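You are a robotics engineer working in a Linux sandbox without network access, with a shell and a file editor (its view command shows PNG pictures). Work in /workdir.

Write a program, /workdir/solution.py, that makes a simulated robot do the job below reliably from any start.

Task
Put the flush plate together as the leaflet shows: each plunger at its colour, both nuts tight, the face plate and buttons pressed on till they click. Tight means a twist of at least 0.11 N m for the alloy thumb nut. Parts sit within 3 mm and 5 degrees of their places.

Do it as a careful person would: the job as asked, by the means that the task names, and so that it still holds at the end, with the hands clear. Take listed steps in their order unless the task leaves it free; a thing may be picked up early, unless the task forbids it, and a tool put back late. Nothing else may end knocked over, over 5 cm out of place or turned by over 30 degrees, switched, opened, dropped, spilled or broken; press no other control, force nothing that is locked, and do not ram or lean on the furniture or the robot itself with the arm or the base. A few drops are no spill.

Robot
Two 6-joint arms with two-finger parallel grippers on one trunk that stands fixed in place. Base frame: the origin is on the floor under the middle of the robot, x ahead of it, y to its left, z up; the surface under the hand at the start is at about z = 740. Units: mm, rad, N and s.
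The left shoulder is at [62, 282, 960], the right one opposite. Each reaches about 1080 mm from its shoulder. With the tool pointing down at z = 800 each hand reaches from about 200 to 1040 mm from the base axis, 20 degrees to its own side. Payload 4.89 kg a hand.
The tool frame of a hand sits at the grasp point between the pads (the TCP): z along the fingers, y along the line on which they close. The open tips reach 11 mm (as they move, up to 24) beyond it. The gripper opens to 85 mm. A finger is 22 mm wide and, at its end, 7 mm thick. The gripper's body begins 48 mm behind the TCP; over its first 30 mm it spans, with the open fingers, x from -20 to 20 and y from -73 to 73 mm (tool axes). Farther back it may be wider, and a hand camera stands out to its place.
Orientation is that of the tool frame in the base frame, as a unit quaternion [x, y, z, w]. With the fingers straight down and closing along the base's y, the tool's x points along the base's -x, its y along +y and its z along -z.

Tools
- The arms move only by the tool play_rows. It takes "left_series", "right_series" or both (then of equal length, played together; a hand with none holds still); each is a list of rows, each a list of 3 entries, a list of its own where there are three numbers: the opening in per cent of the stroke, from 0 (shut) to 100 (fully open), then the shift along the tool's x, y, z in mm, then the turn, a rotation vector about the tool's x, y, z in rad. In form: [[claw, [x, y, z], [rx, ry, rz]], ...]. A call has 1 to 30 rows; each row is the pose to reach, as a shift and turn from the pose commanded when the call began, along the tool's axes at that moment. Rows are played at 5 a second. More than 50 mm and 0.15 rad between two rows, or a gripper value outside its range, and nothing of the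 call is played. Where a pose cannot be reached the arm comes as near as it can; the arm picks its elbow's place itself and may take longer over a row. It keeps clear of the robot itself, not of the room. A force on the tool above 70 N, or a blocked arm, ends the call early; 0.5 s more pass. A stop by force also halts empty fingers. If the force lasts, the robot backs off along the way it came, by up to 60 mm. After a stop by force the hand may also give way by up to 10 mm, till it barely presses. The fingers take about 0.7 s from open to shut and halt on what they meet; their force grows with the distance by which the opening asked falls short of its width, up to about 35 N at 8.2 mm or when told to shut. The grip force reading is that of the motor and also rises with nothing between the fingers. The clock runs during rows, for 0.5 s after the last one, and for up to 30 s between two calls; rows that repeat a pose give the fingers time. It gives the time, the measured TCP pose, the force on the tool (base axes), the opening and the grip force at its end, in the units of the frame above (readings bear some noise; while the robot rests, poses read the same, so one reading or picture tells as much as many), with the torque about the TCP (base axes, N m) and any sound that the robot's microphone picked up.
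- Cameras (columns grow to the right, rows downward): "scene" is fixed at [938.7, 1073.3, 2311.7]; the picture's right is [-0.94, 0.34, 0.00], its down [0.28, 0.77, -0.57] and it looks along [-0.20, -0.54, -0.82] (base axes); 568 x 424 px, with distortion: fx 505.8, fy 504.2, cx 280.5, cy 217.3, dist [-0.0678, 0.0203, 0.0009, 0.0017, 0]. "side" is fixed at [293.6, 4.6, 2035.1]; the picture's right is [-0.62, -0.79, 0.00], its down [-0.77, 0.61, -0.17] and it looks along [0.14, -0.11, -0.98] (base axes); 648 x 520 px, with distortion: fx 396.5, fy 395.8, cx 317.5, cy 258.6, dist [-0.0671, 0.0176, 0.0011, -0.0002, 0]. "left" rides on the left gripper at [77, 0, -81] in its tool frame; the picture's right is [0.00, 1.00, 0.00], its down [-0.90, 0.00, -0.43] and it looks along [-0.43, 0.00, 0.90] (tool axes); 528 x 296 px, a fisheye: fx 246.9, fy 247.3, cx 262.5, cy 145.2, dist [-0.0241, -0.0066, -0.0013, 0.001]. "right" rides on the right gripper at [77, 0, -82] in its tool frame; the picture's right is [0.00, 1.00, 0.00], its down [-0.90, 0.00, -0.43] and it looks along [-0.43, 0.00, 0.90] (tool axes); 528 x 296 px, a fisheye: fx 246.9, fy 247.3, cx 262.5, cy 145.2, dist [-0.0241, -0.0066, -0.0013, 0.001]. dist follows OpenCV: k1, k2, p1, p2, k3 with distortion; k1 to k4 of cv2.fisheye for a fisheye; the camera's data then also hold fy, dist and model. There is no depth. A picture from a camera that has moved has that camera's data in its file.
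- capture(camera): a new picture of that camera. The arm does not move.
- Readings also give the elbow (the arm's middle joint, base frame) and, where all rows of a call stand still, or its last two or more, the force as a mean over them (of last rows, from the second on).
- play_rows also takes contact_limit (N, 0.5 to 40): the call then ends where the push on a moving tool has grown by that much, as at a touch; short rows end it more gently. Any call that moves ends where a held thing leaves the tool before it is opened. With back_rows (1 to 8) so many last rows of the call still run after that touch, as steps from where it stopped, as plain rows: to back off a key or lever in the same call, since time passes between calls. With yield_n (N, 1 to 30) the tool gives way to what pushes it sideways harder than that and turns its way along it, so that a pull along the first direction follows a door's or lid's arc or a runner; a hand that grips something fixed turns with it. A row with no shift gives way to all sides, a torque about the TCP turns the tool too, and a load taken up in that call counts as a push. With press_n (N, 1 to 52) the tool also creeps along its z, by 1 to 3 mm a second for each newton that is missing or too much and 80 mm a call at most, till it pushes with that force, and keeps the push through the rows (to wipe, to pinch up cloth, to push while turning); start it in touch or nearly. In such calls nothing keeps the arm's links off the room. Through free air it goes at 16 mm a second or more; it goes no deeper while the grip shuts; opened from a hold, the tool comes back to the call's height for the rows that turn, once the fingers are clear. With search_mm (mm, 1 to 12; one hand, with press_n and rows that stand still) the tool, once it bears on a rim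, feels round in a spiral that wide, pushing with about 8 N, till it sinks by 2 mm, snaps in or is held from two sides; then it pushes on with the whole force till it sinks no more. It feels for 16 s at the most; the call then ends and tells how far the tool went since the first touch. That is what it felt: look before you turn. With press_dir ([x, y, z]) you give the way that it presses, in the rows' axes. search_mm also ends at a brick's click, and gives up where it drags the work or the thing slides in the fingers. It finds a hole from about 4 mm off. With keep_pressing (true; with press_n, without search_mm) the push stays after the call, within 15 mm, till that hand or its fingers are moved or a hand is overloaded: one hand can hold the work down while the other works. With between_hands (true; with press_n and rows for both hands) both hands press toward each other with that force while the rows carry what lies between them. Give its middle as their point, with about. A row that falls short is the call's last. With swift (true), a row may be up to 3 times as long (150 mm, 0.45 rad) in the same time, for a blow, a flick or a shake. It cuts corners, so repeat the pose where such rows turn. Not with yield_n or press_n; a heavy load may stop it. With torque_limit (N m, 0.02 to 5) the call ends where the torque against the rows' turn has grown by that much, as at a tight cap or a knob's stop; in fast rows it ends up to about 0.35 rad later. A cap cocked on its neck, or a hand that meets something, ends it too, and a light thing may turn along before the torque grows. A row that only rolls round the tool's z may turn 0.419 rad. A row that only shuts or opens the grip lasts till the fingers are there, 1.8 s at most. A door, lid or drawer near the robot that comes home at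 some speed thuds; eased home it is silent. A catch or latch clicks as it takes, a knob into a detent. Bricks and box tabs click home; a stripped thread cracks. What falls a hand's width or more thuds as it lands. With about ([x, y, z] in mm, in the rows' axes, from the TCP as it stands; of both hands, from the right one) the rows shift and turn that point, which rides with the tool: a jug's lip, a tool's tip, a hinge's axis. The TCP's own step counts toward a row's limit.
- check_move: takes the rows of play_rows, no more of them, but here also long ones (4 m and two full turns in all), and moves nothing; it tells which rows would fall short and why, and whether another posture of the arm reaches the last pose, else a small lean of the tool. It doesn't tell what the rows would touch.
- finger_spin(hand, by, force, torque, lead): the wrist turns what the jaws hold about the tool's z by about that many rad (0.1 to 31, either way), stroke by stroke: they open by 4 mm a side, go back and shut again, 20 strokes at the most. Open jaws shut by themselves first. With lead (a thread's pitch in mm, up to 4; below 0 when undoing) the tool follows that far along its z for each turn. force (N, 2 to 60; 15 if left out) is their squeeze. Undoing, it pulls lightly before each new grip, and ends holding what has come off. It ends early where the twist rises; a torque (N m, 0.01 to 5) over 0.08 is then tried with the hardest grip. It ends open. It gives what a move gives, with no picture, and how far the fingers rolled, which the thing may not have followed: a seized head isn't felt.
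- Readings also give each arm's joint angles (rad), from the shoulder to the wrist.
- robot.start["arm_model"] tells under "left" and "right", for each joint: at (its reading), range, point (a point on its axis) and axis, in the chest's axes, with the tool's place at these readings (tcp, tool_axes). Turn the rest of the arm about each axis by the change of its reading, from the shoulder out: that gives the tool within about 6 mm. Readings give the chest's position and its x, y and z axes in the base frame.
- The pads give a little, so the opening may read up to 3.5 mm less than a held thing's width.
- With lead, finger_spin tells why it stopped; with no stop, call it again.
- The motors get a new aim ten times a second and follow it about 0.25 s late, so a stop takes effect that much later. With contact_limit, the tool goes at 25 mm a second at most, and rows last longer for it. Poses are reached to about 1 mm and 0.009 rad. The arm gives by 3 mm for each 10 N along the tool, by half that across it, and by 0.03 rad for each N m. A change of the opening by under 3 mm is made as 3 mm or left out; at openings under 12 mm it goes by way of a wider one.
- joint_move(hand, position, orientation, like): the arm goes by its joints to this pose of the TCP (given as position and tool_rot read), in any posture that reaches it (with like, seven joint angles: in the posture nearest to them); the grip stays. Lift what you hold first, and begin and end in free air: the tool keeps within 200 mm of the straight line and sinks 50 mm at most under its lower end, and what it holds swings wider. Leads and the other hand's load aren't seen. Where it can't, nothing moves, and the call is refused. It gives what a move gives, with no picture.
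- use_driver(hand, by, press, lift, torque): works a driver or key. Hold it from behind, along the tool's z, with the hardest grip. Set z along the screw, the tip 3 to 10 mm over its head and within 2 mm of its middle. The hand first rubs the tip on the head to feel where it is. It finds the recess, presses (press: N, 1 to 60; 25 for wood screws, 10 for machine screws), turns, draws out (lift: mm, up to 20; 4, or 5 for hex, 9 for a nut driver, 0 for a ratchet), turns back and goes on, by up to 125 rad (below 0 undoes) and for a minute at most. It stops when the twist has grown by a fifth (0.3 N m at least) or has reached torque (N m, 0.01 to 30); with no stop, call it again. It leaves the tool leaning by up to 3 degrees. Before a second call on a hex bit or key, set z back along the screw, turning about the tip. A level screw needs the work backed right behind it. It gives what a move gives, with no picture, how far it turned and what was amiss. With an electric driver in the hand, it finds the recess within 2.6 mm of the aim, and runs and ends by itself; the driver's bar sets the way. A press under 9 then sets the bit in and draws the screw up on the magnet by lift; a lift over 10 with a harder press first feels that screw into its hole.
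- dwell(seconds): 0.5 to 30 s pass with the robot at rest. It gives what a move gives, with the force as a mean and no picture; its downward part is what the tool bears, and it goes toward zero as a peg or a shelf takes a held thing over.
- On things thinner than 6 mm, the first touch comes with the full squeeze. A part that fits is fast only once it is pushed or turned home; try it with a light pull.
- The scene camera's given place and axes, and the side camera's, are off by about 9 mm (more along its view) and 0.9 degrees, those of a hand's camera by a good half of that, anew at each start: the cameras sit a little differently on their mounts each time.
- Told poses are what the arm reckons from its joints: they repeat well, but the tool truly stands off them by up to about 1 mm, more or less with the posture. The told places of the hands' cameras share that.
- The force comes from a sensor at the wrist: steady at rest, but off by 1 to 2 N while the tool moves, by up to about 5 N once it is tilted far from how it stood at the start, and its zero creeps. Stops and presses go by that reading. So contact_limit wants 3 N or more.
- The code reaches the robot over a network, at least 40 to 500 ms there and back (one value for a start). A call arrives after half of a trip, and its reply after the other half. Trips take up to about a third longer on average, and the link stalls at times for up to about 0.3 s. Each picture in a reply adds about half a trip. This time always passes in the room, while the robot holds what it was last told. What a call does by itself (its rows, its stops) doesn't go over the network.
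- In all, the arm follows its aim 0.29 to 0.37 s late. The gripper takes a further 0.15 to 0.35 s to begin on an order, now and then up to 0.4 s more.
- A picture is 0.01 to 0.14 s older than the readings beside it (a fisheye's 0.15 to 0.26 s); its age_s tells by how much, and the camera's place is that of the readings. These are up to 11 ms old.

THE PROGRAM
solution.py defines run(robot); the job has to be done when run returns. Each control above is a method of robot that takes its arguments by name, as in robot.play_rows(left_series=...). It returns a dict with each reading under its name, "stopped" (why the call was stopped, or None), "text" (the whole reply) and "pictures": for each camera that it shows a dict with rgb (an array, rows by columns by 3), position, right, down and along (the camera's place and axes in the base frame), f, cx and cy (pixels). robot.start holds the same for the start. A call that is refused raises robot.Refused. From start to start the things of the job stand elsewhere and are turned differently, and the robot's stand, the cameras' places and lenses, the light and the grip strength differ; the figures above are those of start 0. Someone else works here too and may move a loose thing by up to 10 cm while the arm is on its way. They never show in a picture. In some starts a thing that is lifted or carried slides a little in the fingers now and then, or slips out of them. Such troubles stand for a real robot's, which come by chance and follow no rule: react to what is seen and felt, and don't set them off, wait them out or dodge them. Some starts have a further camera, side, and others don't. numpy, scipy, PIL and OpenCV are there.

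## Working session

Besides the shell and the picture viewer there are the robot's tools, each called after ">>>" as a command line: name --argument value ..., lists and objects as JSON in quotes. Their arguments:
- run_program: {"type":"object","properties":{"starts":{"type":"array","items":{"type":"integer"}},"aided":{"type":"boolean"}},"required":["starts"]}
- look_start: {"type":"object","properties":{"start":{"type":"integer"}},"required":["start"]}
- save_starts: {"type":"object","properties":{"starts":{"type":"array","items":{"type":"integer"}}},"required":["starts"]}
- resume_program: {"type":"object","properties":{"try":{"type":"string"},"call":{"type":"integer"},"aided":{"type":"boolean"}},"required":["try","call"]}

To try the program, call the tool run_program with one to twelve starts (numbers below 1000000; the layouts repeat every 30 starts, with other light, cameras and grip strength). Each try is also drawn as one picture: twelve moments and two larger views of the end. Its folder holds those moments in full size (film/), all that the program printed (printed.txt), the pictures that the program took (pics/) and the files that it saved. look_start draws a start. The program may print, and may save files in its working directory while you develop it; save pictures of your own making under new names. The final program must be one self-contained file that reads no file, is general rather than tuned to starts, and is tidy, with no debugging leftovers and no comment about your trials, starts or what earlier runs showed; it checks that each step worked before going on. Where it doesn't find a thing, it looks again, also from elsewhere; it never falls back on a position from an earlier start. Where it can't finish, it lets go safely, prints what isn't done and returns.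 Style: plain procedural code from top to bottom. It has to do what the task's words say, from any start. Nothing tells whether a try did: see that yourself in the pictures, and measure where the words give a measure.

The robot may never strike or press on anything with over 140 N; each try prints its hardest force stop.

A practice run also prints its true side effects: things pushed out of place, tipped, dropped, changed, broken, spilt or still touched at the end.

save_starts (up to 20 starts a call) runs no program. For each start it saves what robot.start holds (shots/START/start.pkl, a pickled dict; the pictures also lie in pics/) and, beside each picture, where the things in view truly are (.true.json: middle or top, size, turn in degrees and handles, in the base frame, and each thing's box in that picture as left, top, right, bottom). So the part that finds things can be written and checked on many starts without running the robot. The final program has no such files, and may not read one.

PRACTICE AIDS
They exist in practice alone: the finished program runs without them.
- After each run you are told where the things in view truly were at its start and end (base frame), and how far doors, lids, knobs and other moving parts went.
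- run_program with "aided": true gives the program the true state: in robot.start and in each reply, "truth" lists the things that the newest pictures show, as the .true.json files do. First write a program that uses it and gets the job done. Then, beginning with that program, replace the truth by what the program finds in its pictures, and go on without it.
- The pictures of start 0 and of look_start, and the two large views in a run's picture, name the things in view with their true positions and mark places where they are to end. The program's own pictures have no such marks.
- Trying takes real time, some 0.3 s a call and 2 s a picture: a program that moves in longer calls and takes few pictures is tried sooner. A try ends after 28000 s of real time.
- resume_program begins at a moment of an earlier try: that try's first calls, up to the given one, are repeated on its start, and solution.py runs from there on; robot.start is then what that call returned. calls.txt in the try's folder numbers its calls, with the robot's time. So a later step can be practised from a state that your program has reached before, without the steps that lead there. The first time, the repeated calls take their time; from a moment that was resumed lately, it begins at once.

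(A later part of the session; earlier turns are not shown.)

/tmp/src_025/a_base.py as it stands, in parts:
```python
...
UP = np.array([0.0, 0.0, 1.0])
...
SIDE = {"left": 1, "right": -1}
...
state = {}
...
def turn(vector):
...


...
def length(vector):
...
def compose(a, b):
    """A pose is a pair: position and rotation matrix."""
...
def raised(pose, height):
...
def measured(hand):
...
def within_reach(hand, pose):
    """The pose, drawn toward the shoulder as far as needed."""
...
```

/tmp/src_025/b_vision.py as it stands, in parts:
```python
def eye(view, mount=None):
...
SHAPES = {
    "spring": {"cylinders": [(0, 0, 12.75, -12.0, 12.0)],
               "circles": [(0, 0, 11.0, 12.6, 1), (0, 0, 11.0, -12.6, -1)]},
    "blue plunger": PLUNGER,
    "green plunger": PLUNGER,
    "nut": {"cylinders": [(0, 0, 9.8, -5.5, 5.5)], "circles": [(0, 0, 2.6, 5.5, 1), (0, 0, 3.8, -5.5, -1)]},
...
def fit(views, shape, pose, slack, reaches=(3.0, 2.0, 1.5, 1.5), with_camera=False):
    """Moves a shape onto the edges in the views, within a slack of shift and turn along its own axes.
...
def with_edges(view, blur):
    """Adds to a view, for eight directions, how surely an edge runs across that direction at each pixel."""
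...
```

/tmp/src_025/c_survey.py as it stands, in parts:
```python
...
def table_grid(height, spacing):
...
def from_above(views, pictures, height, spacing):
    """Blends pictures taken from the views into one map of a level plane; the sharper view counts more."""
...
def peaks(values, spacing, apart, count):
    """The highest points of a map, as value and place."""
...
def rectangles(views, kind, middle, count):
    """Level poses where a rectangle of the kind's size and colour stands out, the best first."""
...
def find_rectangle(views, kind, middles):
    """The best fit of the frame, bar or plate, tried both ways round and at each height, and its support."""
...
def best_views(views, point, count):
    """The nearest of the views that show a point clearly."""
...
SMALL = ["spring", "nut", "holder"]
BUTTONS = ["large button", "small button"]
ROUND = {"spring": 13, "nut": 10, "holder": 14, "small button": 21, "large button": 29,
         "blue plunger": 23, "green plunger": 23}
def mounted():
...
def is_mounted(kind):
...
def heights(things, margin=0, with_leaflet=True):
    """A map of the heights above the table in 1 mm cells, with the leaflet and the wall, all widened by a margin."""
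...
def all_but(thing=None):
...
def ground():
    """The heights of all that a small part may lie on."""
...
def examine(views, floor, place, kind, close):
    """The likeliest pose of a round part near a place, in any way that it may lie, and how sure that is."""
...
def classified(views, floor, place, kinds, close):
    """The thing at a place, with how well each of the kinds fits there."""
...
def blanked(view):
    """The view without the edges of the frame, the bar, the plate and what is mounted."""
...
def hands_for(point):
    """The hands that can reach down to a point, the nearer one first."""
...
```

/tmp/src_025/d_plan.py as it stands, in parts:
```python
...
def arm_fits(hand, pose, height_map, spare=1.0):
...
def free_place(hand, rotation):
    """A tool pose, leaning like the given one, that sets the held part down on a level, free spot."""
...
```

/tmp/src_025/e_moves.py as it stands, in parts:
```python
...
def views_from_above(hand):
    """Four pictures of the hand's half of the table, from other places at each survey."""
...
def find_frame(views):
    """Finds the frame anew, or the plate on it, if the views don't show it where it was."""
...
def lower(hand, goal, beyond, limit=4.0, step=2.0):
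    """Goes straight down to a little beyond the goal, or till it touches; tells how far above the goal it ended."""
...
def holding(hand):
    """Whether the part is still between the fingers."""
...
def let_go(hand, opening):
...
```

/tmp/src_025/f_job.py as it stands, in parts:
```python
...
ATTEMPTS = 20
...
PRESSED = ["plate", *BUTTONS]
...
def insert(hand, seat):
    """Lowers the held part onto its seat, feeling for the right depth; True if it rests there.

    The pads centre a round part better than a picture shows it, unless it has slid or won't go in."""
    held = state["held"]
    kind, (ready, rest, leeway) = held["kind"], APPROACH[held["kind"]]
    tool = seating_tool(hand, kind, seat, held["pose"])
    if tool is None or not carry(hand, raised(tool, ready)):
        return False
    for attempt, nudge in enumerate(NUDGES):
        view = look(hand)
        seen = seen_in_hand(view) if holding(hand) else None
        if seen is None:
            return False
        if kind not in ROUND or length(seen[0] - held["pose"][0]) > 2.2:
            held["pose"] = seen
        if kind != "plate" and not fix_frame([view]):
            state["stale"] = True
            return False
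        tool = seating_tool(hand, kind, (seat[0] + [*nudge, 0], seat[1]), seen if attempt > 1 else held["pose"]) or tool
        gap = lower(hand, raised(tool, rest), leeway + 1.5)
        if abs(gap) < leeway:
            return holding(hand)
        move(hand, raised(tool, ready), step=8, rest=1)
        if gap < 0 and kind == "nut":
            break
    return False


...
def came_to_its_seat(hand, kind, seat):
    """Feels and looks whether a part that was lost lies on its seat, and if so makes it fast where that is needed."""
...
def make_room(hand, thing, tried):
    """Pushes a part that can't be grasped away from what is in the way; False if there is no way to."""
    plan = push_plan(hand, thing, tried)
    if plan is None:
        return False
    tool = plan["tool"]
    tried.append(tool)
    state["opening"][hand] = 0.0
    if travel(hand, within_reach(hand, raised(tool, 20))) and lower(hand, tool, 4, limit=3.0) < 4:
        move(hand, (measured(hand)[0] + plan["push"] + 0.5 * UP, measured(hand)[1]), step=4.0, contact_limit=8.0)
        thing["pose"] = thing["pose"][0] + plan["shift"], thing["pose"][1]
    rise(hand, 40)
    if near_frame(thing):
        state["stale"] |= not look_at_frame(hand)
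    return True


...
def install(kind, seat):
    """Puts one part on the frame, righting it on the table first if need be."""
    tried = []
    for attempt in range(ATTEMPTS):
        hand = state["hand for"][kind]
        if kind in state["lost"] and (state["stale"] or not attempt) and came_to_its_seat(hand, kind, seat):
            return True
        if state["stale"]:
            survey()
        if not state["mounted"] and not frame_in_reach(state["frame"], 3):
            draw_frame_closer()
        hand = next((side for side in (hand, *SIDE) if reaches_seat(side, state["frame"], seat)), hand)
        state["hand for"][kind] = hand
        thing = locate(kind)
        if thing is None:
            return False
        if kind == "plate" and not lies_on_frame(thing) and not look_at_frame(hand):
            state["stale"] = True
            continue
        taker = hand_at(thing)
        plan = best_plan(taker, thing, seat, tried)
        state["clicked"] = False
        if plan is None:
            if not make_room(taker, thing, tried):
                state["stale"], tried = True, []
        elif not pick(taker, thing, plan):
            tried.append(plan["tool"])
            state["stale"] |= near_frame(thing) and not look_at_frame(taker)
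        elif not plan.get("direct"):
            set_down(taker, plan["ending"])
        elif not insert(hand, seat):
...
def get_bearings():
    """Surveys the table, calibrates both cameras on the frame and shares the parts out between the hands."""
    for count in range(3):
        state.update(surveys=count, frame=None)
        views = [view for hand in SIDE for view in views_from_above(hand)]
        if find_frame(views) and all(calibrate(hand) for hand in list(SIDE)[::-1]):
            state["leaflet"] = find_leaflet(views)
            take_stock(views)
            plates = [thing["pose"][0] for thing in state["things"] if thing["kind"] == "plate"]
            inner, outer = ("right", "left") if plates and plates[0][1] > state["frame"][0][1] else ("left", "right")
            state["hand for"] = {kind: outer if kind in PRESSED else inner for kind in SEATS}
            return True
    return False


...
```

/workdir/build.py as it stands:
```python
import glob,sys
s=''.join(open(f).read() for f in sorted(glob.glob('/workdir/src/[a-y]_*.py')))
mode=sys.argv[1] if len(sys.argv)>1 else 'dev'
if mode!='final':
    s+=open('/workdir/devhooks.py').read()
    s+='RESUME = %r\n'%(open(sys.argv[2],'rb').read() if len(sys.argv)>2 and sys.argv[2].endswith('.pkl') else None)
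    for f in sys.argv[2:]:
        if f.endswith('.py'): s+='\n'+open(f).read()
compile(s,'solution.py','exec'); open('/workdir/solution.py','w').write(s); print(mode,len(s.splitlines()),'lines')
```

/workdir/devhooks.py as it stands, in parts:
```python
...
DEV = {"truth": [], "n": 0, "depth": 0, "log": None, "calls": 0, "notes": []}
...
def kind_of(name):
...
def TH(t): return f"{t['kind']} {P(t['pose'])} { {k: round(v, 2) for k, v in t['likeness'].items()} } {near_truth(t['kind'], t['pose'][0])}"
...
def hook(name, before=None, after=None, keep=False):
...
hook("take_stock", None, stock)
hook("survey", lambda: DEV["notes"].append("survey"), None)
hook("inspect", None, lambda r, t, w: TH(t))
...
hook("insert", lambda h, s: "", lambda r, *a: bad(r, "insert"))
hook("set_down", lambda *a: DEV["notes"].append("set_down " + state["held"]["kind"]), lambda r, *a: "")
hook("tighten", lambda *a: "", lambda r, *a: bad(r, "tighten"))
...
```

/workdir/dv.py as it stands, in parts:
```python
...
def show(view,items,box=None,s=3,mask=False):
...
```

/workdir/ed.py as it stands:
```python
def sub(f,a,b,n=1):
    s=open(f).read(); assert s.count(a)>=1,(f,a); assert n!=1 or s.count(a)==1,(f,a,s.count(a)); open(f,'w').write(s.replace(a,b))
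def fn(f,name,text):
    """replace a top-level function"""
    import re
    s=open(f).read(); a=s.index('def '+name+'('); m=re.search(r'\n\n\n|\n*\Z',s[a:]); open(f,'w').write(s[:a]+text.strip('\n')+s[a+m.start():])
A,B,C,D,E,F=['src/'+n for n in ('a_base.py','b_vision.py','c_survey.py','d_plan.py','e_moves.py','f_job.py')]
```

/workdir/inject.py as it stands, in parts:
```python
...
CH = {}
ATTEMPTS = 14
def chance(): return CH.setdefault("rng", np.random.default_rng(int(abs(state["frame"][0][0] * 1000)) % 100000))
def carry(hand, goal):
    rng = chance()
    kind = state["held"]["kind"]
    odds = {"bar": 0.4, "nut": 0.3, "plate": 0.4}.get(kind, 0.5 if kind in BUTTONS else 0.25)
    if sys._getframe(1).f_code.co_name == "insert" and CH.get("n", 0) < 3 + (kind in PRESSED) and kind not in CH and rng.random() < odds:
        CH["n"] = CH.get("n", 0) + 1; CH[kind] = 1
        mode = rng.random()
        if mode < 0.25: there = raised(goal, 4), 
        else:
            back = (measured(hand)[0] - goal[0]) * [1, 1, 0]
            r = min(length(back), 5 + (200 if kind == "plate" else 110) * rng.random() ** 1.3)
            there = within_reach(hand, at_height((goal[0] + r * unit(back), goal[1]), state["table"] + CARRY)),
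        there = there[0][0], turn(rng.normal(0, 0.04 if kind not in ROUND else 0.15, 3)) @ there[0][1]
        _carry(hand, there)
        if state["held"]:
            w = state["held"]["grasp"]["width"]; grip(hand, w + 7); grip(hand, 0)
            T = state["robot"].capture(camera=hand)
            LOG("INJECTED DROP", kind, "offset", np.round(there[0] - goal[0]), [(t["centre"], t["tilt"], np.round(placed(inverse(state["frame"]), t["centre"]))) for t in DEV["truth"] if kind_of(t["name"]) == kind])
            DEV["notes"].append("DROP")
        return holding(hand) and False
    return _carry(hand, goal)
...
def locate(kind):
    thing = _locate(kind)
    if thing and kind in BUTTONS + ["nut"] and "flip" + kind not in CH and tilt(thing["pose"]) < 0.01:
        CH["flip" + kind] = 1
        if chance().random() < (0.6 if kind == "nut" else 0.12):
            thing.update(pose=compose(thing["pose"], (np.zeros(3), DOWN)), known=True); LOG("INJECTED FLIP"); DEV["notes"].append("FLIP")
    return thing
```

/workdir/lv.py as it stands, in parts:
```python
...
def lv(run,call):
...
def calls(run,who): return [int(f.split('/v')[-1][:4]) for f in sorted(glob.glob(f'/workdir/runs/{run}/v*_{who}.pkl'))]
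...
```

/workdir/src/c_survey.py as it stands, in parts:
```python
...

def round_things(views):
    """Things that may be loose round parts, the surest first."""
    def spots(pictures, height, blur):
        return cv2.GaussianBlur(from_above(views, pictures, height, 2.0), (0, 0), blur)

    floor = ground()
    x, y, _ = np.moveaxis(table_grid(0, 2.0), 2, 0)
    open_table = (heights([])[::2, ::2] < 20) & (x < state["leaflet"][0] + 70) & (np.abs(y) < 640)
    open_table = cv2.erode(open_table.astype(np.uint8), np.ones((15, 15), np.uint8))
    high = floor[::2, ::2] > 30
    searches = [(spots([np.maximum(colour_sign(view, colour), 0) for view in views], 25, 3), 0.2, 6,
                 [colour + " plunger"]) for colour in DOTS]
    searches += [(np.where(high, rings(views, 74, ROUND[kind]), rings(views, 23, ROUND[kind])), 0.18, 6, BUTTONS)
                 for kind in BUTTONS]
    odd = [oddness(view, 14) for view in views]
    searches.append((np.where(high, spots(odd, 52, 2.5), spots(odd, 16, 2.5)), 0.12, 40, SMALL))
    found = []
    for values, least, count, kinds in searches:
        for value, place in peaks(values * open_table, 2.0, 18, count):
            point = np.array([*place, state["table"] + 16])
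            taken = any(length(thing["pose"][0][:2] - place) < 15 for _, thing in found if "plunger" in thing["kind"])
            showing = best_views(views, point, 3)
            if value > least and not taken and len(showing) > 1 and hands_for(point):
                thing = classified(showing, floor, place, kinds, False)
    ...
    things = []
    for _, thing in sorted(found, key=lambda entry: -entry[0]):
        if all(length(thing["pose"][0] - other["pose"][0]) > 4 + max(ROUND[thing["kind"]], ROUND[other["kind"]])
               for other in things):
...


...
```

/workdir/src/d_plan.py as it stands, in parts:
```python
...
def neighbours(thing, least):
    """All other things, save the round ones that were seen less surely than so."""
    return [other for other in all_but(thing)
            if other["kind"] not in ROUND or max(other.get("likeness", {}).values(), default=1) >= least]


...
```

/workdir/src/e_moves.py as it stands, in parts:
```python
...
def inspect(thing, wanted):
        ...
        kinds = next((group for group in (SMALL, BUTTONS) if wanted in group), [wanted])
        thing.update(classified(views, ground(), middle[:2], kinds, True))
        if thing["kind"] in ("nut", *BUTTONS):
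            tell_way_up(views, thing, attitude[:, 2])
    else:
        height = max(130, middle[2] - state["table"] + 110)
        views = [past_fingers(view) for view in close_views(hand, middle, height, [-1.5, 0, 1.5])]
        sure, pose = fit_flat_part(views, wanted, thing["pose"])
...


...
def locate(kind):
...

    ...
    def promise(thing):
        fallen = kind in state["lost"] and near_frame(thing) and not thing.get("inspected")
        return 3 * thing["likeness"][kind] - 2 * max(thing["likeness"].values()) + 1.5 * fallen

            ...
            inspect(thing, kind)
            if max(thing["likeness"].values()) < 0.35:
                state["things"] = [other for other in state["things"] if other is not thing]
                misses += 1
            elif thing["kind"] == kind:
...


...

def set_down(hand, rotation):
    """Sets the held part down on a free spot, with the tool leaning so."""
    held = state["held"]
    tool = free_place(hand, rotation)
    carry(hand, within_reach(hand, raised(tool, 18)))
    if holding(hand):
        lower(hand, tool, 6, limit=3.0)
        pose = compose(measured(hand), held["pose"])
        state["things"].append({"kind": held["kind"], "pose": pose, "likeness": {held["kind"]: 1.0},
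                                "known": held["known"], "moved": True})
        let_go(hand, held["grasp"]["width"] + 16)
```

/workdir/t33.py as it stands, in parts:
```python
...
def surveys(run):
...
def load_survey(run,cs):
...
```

View /workdir/v/a.png

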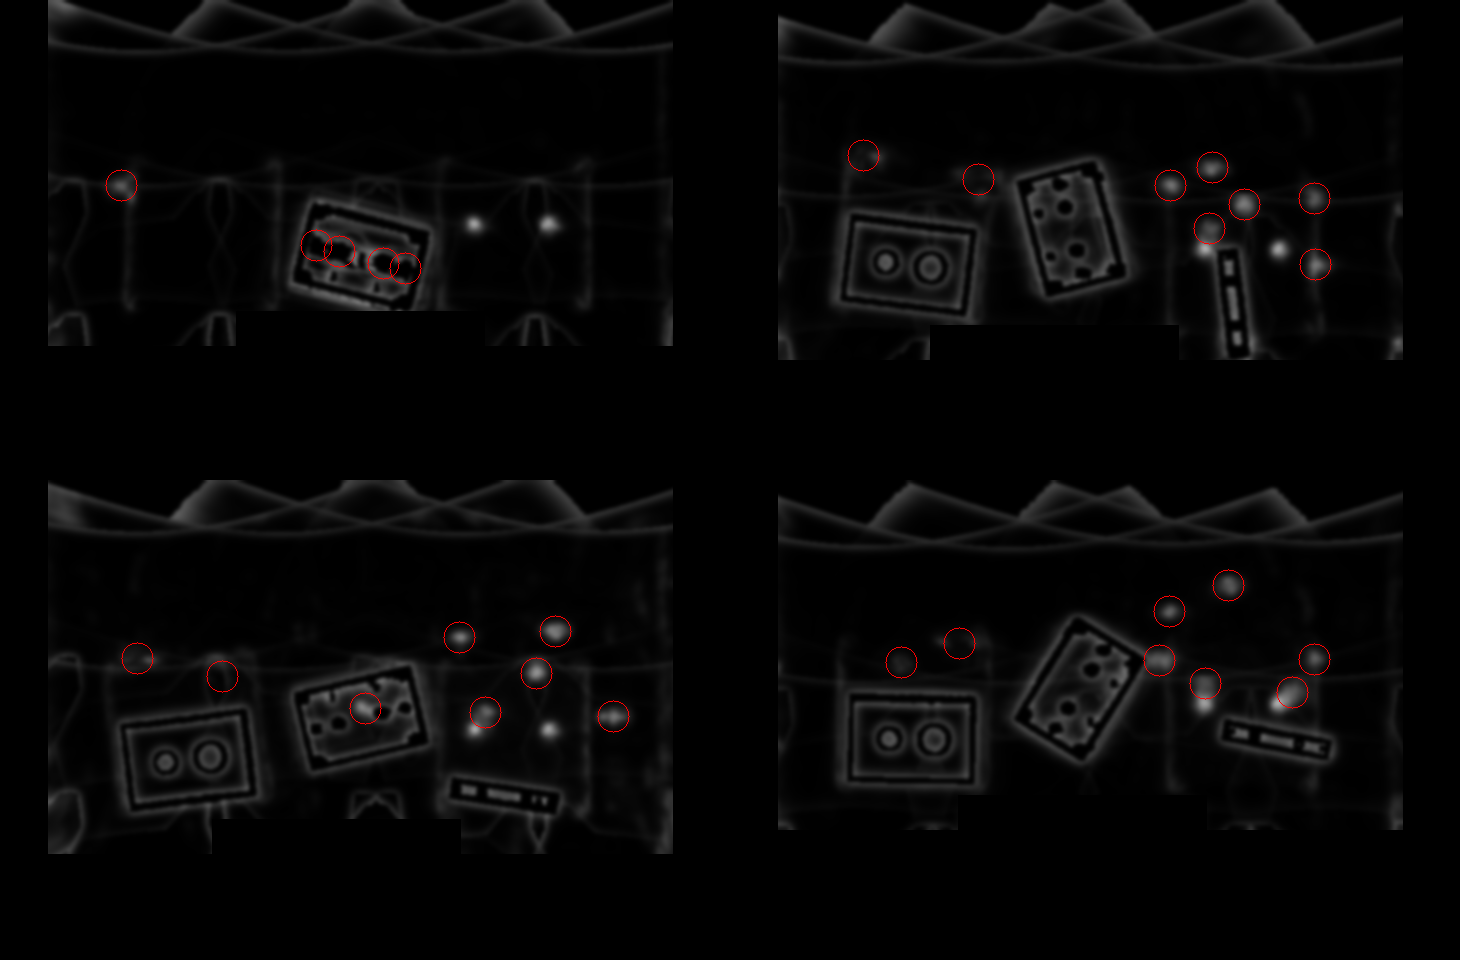

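```bash
cd /workdir && cat > t34.py <<'E'
from t33 import *
def cornered(view, blur):
    return np.min([cv2.GaussianBlur(edges * view["clear"], (0, 0), blur) for edges in view["edges"]], axis=0)
import collections
R=collections.defaultdict(list)
runs=[d.split('/')[1] for d in sorted(glob.glob('runs/02[16]*/log.txt'))]
for run in runs:
  for k,cs in enumerate(surveys(run)[:3]):
    V,T=load_survey(run,cs)
    if state['leaflet'] is None:
        lv(run,calls(run,'close_views')[0])
    views=[with_edges(blanked(v),0.8) for v in V]
    x, y, _ = np.moveaxis(table_grid(0, 2.0), 2, 0)
    open_table = (heights([])[::2, ::2] < 20) & (x < state["leaflet"][0] + 70) & (np.abs(y) < 640)
    open_table = cv2.erode(open_table.astype(np.uint8), np.ones((15, 15), np.uint8))
    M={}
    for t in T:
        kind=kind_of(t['name'])
        if kind in ROUND and not any(m['kind']==kind and length(m['pose'][0]-t['centre'])<8 for m in mounted()):
            key=ROUND[kind]
            if key not in M:
                m=from_above(views,[cornered(v,0.45*ROUND[kind] if 'plunger' not in kind else 6) for v in views],14,2.0)
                M[key]=peaks(m*open_table,2.0,12,60)
            d=[length(p-t['centre'][:2]) for _,p in M[key]]; i=int(np.argmin(d))
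            R[kind].append((i,round(d[i]),round(M[key][i][0],3)))
for k,v in R.items():
    print(k,len(v),'rank max',sorted(x[0] for x in v)[-6:],'dist',sorted(x[1] for x in v)[-12:],'val',sorted(x[2] for x in v)[:4])
E
time python3 t34.py
```

```text
spring 42 rank max [6, 7, 7, 8, 8, 9] dist [7, 7, 8, 8, 8, 8, 8, 9, 9, 9, 9, 12] val [0.07, 0.074, 0.077, 0.077]
blue plunger 24 rank max [5, 6, 6, 6, 7, 7] dist [8, 9, 9, 10, 12, 15, 19, 19, 21, 29, 32, 35] val [0.074, 0.078, 0.081, 0.085]
green plunger 29 rank max [7, 7, 8, 8, 9, 15] dist [13, 18, 18, 20, 24, 24, 24, 31, 33, 34, 37, 38] val [0.066, 0.067, 0.067, 0.068]
nut 74 rank max [7, 7, 8, 8, 11, 24] dist [5, 5, 5, 5, 6, 6, 6, 6, 6, 8, 8, 14] val [0.039, 0.052, 0.066, 0.069]
large button 39 rank max [10, 11, 12, 13, 13, 14] dist [21, 22, 23, 23, 25, 25, 26, 26, 27, 27, 29, 29] val [0.038, 0.039, 0.039, 0.042]
small button 41 rank max [8, 8, 8, 10, 12, 13] dist [18, 18, 19, 20, 20, 20, 20, 20, 21, 21, 22, 22] val [0.046, 0.047, 0.05, 0.05]
real	2m7.306s
user	2m8.360s
sys	0m2.261s
```

```bash
cd /workdir && python3 - <<'E'
from ed import *
sub(C,'''def round_things(views):
    """Things that may be loose round parts, the surest first."""
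    def spots(pictures, height, blur):
        return cv2.GaussianBlur(from_above(views, pictures, height, 2.0), (0, 0), blur)

    floor = ground()
    x, y, _ = np.moveaxis(table_grid(0, 2.0), 2, 0)
    open_table = (heights([])[::2, ::2] < 20) & (x < state["leaflet"][0] + 70) & (np.abs(y) < 640)
    open_table = cv2.erode(open_table.astype(np.uint8), np.ones((15, 15), np.uint8))
    high = floor[::2, ::2] > 30
''','''def open_table():
    """A map in 2 mm cells of where a loose part may lie."""
    x, y, _ = np.moveaxis(table_grid(0, 2.0), 2, 0)
    free = (heights([])[::2, ::2] < 20) & (x < state["leaflet"][0] + 70) & (np.abs(y) < 640)
    return cv2.erode(free.astype(np.uint8), np.ones((15, 15), np.uint8))


def round_things(views, earlier):
    """Things that may be loose round parts, the surest first; earlier ones that aren't seen again come last."""
    def spots(pictures, height, blur):
        return cv2.GaussianBlur(from_above(views, pictures, height, 2.0), (0, 0), blur)

    floor = ground()
    high = floor[::2, ::2] > 30
''')
sub(C,"peaks(values * open_table, 2.0, 18, count)","peaks(values * open_table(), 2.0, 18, count)")
sub(C,"    for _, thing in sorted(found, key=lambda entry: -entry[0]):\n        if all(length(thing[\"pose\"][0] - other","    for thing in [thing for _, thing in sorted(found, key=lambda entry: -entry[0])] + earlier:\n        if all(length(thing[\"pose\"][0] - other")
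fn(C,'take_stock','''
def sureness(thing):
    return max(thing.get("likeness", {}).values(), default=1.0)


def take_stock(views):
    """Lists the boards and the loose parts that pictures from above show."""
    earlier = [{**thing, "likeness": {kind: 0.4 * sure / sureness(thing) for kind, sure in thing["likeness"].items()}}
               for thing in state["things"] if thing["kind"] in ROUND and sureness(thing) > 0.39]
    things = state["things"] = []
    for score, pose in rectangles(views, "board", 0, 2):
        if score > 0.38:
            things.append({"kind": "board", "likeness": {},
                           "pose": fit(views, SHAPES["board"], pose, [5, 5, 0, 0, 0, 0.04], (4, 2, 1.5))})
    for kind, middles in (("plate", (13, 57)), ("bar", (11, 45))):
        pose = None if is_mounted(kind) else find_rectangle(views, kind, middles)[0]
        if pose:
            things.append({"kind": kind, "pose": pose, "likeness": {kind: 1.0}})
    things += round_things([with_edges(blanked(view), 0.8) for view in views], earlier)


def comb_table(views, kind):
    """Tries a round part wherever edges run in all directions, and lists what fits better than all known there."""
    views, floor = [with_edges(blanked(view), 0.8) for view in views], ground()
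    corners = [np.min([cv2.GaussianBlur(edges * view["clear"], (0, 0), 0.45 * ROUND[kind]) for edges in view["edges"]],
                      axis=0) for view in views]
    busy = (from_above(views, corners, 14, 2.0) * open_table())[::7, ::7]
    points = table_grid(16, 2.0)[::7, ::7].reshape(-1, 3)[np.argsort(-busy.ravel())[:240]]
    found = [examine(best_views(views, point, 3), floor, point[:2], kind, False)
             for point in points if hands_for(point) and len(best_views(views, point, 3)) > 1]
    for sure, pose in sorted(found, key=lambda entry: -entry[0])[:30]:
        rivals = [thing for thing in state["things"]
                  if thing["kind"] in ROUND and length(thing["pose"][0] - pose[0]) < ROUND[kind] + 4]
        if sure > 0.3 and all(sureness(thing) < sure for thing in rivals):
            state["things"] = [thing for thing in state["things"] if all(thing is not other for other in rivals)]
            state["things"].append({"kind": kind, "pose": pose, "likeness": {kind: sure}})
''')
sub(D,'''    return [other for other in all_but(thing)
            if other["kind"] not in ROUND or max(other.get("likeness", {}).values(), default=1) >= least]''',
'''    return [other for other in all_but(thing) if other["kind"] not in ROUND or sureness(other) >= least]''')
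fn(E,'survey','''
def survey(missing=None):
    state.update(surveys=state["surveys"] + 1, stale=False)
    views = [view for hand in SIDE for view in views_from_above(hand)]
    find_frame(views)
    take_stock(views)
    if missing in ROUND:
        comb_table(views, missing)
''')
sub(E,'''        thing.update(classified(views, ground(), middle[:2], kinds, True))
''','''        thing.update(classified(views, ground(), middle[:2], kinds, True))
        for propped in (6, 12, 18):
            if sureness(thing) < 0.4:
                other = classified(views, ground() + propped, middle[:2], [wanted], True)
                thing.update(other if sureness(other) > 0.45 else {})
''')
sub(E,'''2 * max(thing["likeness"].values()) + 1.5''','''2 * sureness(thing) + 1.5''')
sub(E,'''if max(thing["likeness"].values()) < 0.35:''','''if sureness(thing) < 0.35:''')
sub(E,'''        else:
            survey()
    return None''','''        else:
            survey(kind)
    return None''')
sub(F,'''        if abs(gap) < leeway:
            return holding(hand)''','''        if abs(gap) < leeway or state["clicked"]:
            return holding(hand)''')
sub(F,'''    tried = []
    for attempt in range(ATTEMPTS):''','''    tried, state["clicked"] = [], False
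    for attempt in range(ATTEMPTS):''')
sub(F,'''        state["clicked"] = False
        if plan is None''','''        if plan is None''')
sub(F,'''        if state["stale"]:
            survey()
''','''        if state["stale"]:
            survey()
        if state["clicked"]:
            return came_to_its_seat(hand, kind, seat)
''')
E
cat > t35.py <<'E'
from t33 import *
import collections
for run,k,kinds in (('026_start304',1,['small button']),('026_start303',0,['large button','nut']),('021_start249',1,['spring','small button']),('021_start262',0,['blue plunger','nut'])):
    cs=surveys(run)[k]; V,T=load_survey(run,cs)
    if state['leaflet'] is None: lv(run,calls(run,'close_views')[0])
    take_stock(V); all_=list(state['things'])
    for kind in kinds:
        state['things']=[t for t in all_ if t['kind']!=kind]; before=list(state['things'])
        t0=time.time(); comb_table(V,kind)
        print(run,kind,round(time.time()-t0),'s true',[t['centre'] for t in T if kind_of(t['name'])==kind])
        print('   ',[(np.round(t['pose'][0]).tolist(),round(sureness(t),2)) for t in state['things'] if all(t is not b for b in before)], 'removed',[(t['kind'],round(sureness(t),2)) for t in before if all(t is not b for b in state['things'])])
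E
time python3 t35.py
```

```text
026_start304 small button 31 s true [[570.0, -477.0, 750.0]]
    [([571.0, -477.0, 751.0], 0.68), ([823.0, 113.0, 767.0], 0.49), ([570.0, -633.0, 763.0], 0.47), ([751.0, 126.0, 805.0], 0.46), ([821.0, 141.0, 774.0], 0.44), ([834.0, -634.0, 761.0], 0.43), ([582.0, -458.0, 770.0], 0.41), ([804.0, -634.0, 762.0], 0.41), ([275.0, -594.0, 758.0], 0.4), ([686.0, 165.0, 796.0], 0.37), ([613.0, -459.0, 763.0], 0.37), ([723.0, 164.0, 767.0], 0.36), ([820.0, 210.0, 765.0], 0.36), ([824.0, 128.0, 821.0], 0.35), ([537.0, -630.0, 763.0], 0.35)] removed [('spring', 0.52)]
026_start303 large button 32 s true [[558.0, -224.0, 759.0]]
    [([558.0, -224.0, 759.0], 0.62), ([920.0, -601.0, 764.0], 0.43), ([846.0, -629.0, 769.0], 0.39), ([881.0, -628.0, 770.0], 0.38), ([544.0, -280.0, 771.0], 0.32), ([824.0, -252.0, 769.0], 0.31), ([691.0, 181.0, 765.0], 0.31), ([906.0, 618.0, 772.0], 0.31)] removed [('spring', 0.3)]
026_start303 nut 42 s true [[596.0, 449.0, 749.0], [570.0, 161.0, 750.0]]
    [([827.0, -254.0, 748.0], 0.64), ([569.0, 162.0, 750.0], 0.54), ([612.0, 306.0, 757.0], 0.53), ([595.0, 449.0, 749.0], 0.51), ([536.0, 242.0, 749.0], 0.51), ([600.0, 315.0, 755.0], 0.46), ([862.0, -622.0, 752.0], 0.44)] removed [('holder', 0.5), ('spring', 0.42)]
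021_start249 spring 37 s true [[502.0, 390.0, 753.0], [657.0, 11.0, 758.0]]
    [([501.0, 390.0, 753.0], 0.53), ([659.0, 13.0, 760.0], 0.53), ([276.0, -337.0, 756.0], 0.46)] removed [('holder', 0.47)]
021_start249 small button 29 s true [[557.0, -446.0, 756.0]]
    [([560.0, -448.0, 755.0], 0.55), ([863.0, -592.0, 760.0], 0.41), ([940.0, 617.0, 755.0], 0.38), ([913.0, 627.0, 759.0], 0.38), ([555.0, 336.0, 762.0], 0.36), ([866.0, 629.0, 759.0], 0.35)] removed []
021_start262 blue plunger 91 s true [[624.0, 405.0, 772.0]]
    [([623.0, 404.0, 773.0], 0.72), ([605.0, 229.0, 773.0], 0.7)] removed [('green plunger', 0.7)]
021_start262 nut 46 s true [[558.0, 449.0, 750.0], [463.0, 158.0, 745.0]]
    [([462.0, 158.0, 745.0], 0.8), ([794.0, -234.0, 753.0], 0.62), ([809.0, -239.0, 747.0], 0.59), ([556.0, 449.0, 750.0], 0.54), ([555.0, 433.0, 756.0], 0.46)] removed []
real	6m13.608s
user	6m12.427s
sys	0m1.940s
```

```bash
cd /workdir && python3 - <<'E'
from ed import *
sub(C,'''    for sure, pose in sorted(found, key=lambda entry: -entry[0])[:30]:
        rivals = [thing for thing in state["things"]
                  if thing["kind"] in ROUND and length(thing["pose"][0] - pose[0]) < ROUND[kind] + 4]
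        if sure > 0.3 and all(sureness(thing) < sure for thing in rivals):
            state["things"] = [thing for thing in state["things"] if all(thing is not other for other in rivals)]
            state["things"].append({"kind": kind, "pose": pose, "likeness": {kind: sure}})
''','''    listed = 0
    for sure, pose in sorted(found, key=lambda entry: -entry[0]):
        rivals = [thing for thing in state["things"]
                  if thing["kind"] in ROUND and length(thing["pose"][0] - pose[0]) < ROUND[kind] + 4]
        if listed < 4 and sure > 0.3 and all(sureness(thing) < sure for thing in rivals):
            strike_off(*rivals)
            state["things"].append({"kind": kind, "pose": pose, "likeness": {kind: sure}})
            listed += 1
''')
sub(C,'''def take_stock(views):''','''def strike_off(*things):
    state["things"] = [other for other in state["things"] if all(other is not thing for thing in things)]


def take_stock(views):''')
sub(E,'''                state["things"] = [other for other in state["things"] if other is not thing]
                misses''','''                strike_off(thing)
                misses''')
sub(E,'''            state["things"] = [other for other in state["things"] if other is not thing]
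            if "plunger"''','''            strike_off(thing)
            if "plunger"''')
sub(E,"    if missing in ROUND:\n","    if missing in SMALL + BUTTONS:\n")
fn(E,'set_down','''
def set_down(hand, rotation):
    """Sets the held part down on a free spot, with the tool leaning so; if it feels something there, on another."""
    held = state["held"]
    for last in (False, True):
        tool = free_place(hand, rotation)
        carry(hand, within_reach(hand, raised(tool, 26)))
        if not holding(hand):
            return
        if lower(hand, tool, 6, limit=3.0) < 5 or last:
            break
        felt = compose(tool, held["pose"])[0], np.eye(3)
        state["things"].append({"kind": "holder", "pose": felt, "likeness": dict.fromkeys(SMALL, 0.38)})
    pose = compose(measured(hand), held["pose"])
    state["things"].append({"kind": held["kind"], "pose": pose, "likeness": {held["kind"]: 1.0},
                            "known": held["known"], "moved": True})
    let_go(hand, held["grasp"]["width"] + 16)
''')
sub('devhooks.py','hook("survey", lambda: DEV["notes"].append("survey"), None)','hook("survey", lambda *a: DEV["notes"].append("survey"), None)\nhook("comb_table", lambda v, k: DEV["notes"].append("COMB " + k), lambda r, v, k: [TH(t) for t in state["things"] if k in t["likeness"]])')
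s=open('inject.py').read()
s=s.replace('''there = there[0][0], turn(rng.normal(0, 0.04 if kind not in ROUND else 0.15, 3)) @ there[0][1]''',
'''there = there[0][0], turn(rng.normal(0, 0.04 if kind not in ROUND else 0.15, 3)) @ there[0][1]
        if kind in ROUND and mode > 0.55:
            lean = there[0] + 25 * UP, there[1] @ turn([0, -rng.uniform(0.5, 0.95), 0])
            if arm_fits(hand, lean, heights(all_but(), 12)): there = lean''')
s=s.replace('0.5 if kind in BUTTONS else 0.25','0.7 if kind in BUTTONS else 0.2').replace('CH.get("n", 0) < 3 + (kind in PRESSED)','CH.get("n", 0) < 2 + 2 * (kind in PRESSED)').replace('(0.6 if kind == "nut" else 0.12)','(0.25 if kind == "nut" else 0.2)').replace('ATTEMPTS = 14\n','')
open('inject.py','w').write(s)
E
python3 build.py dev inject.py; cat lg.sh ev.sh
```

```text
dev 1897 lines
#!/bin/bash
cut -c1-${2:-200} runs/$1/log.txt | sed -e 's/stopped in row \([0-9]*\) ([a-z]* hand): the force on the tool changed by as much as was asked[^]]*/touch \1/'
#!/bin/bash
# context before each failure event
./lg.sh $1 ${3:-190} | grep -v "~ play_rows \['touch" | grep -v "^.\{13\} \{7,\}[a-z]" | grep -B${2:-4} -A1 -E "pick False|insert False|> survey|seen_in_hand False|tighten False|press_home False" | grep -v "> insert\|> set_down\|< set_down"
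```

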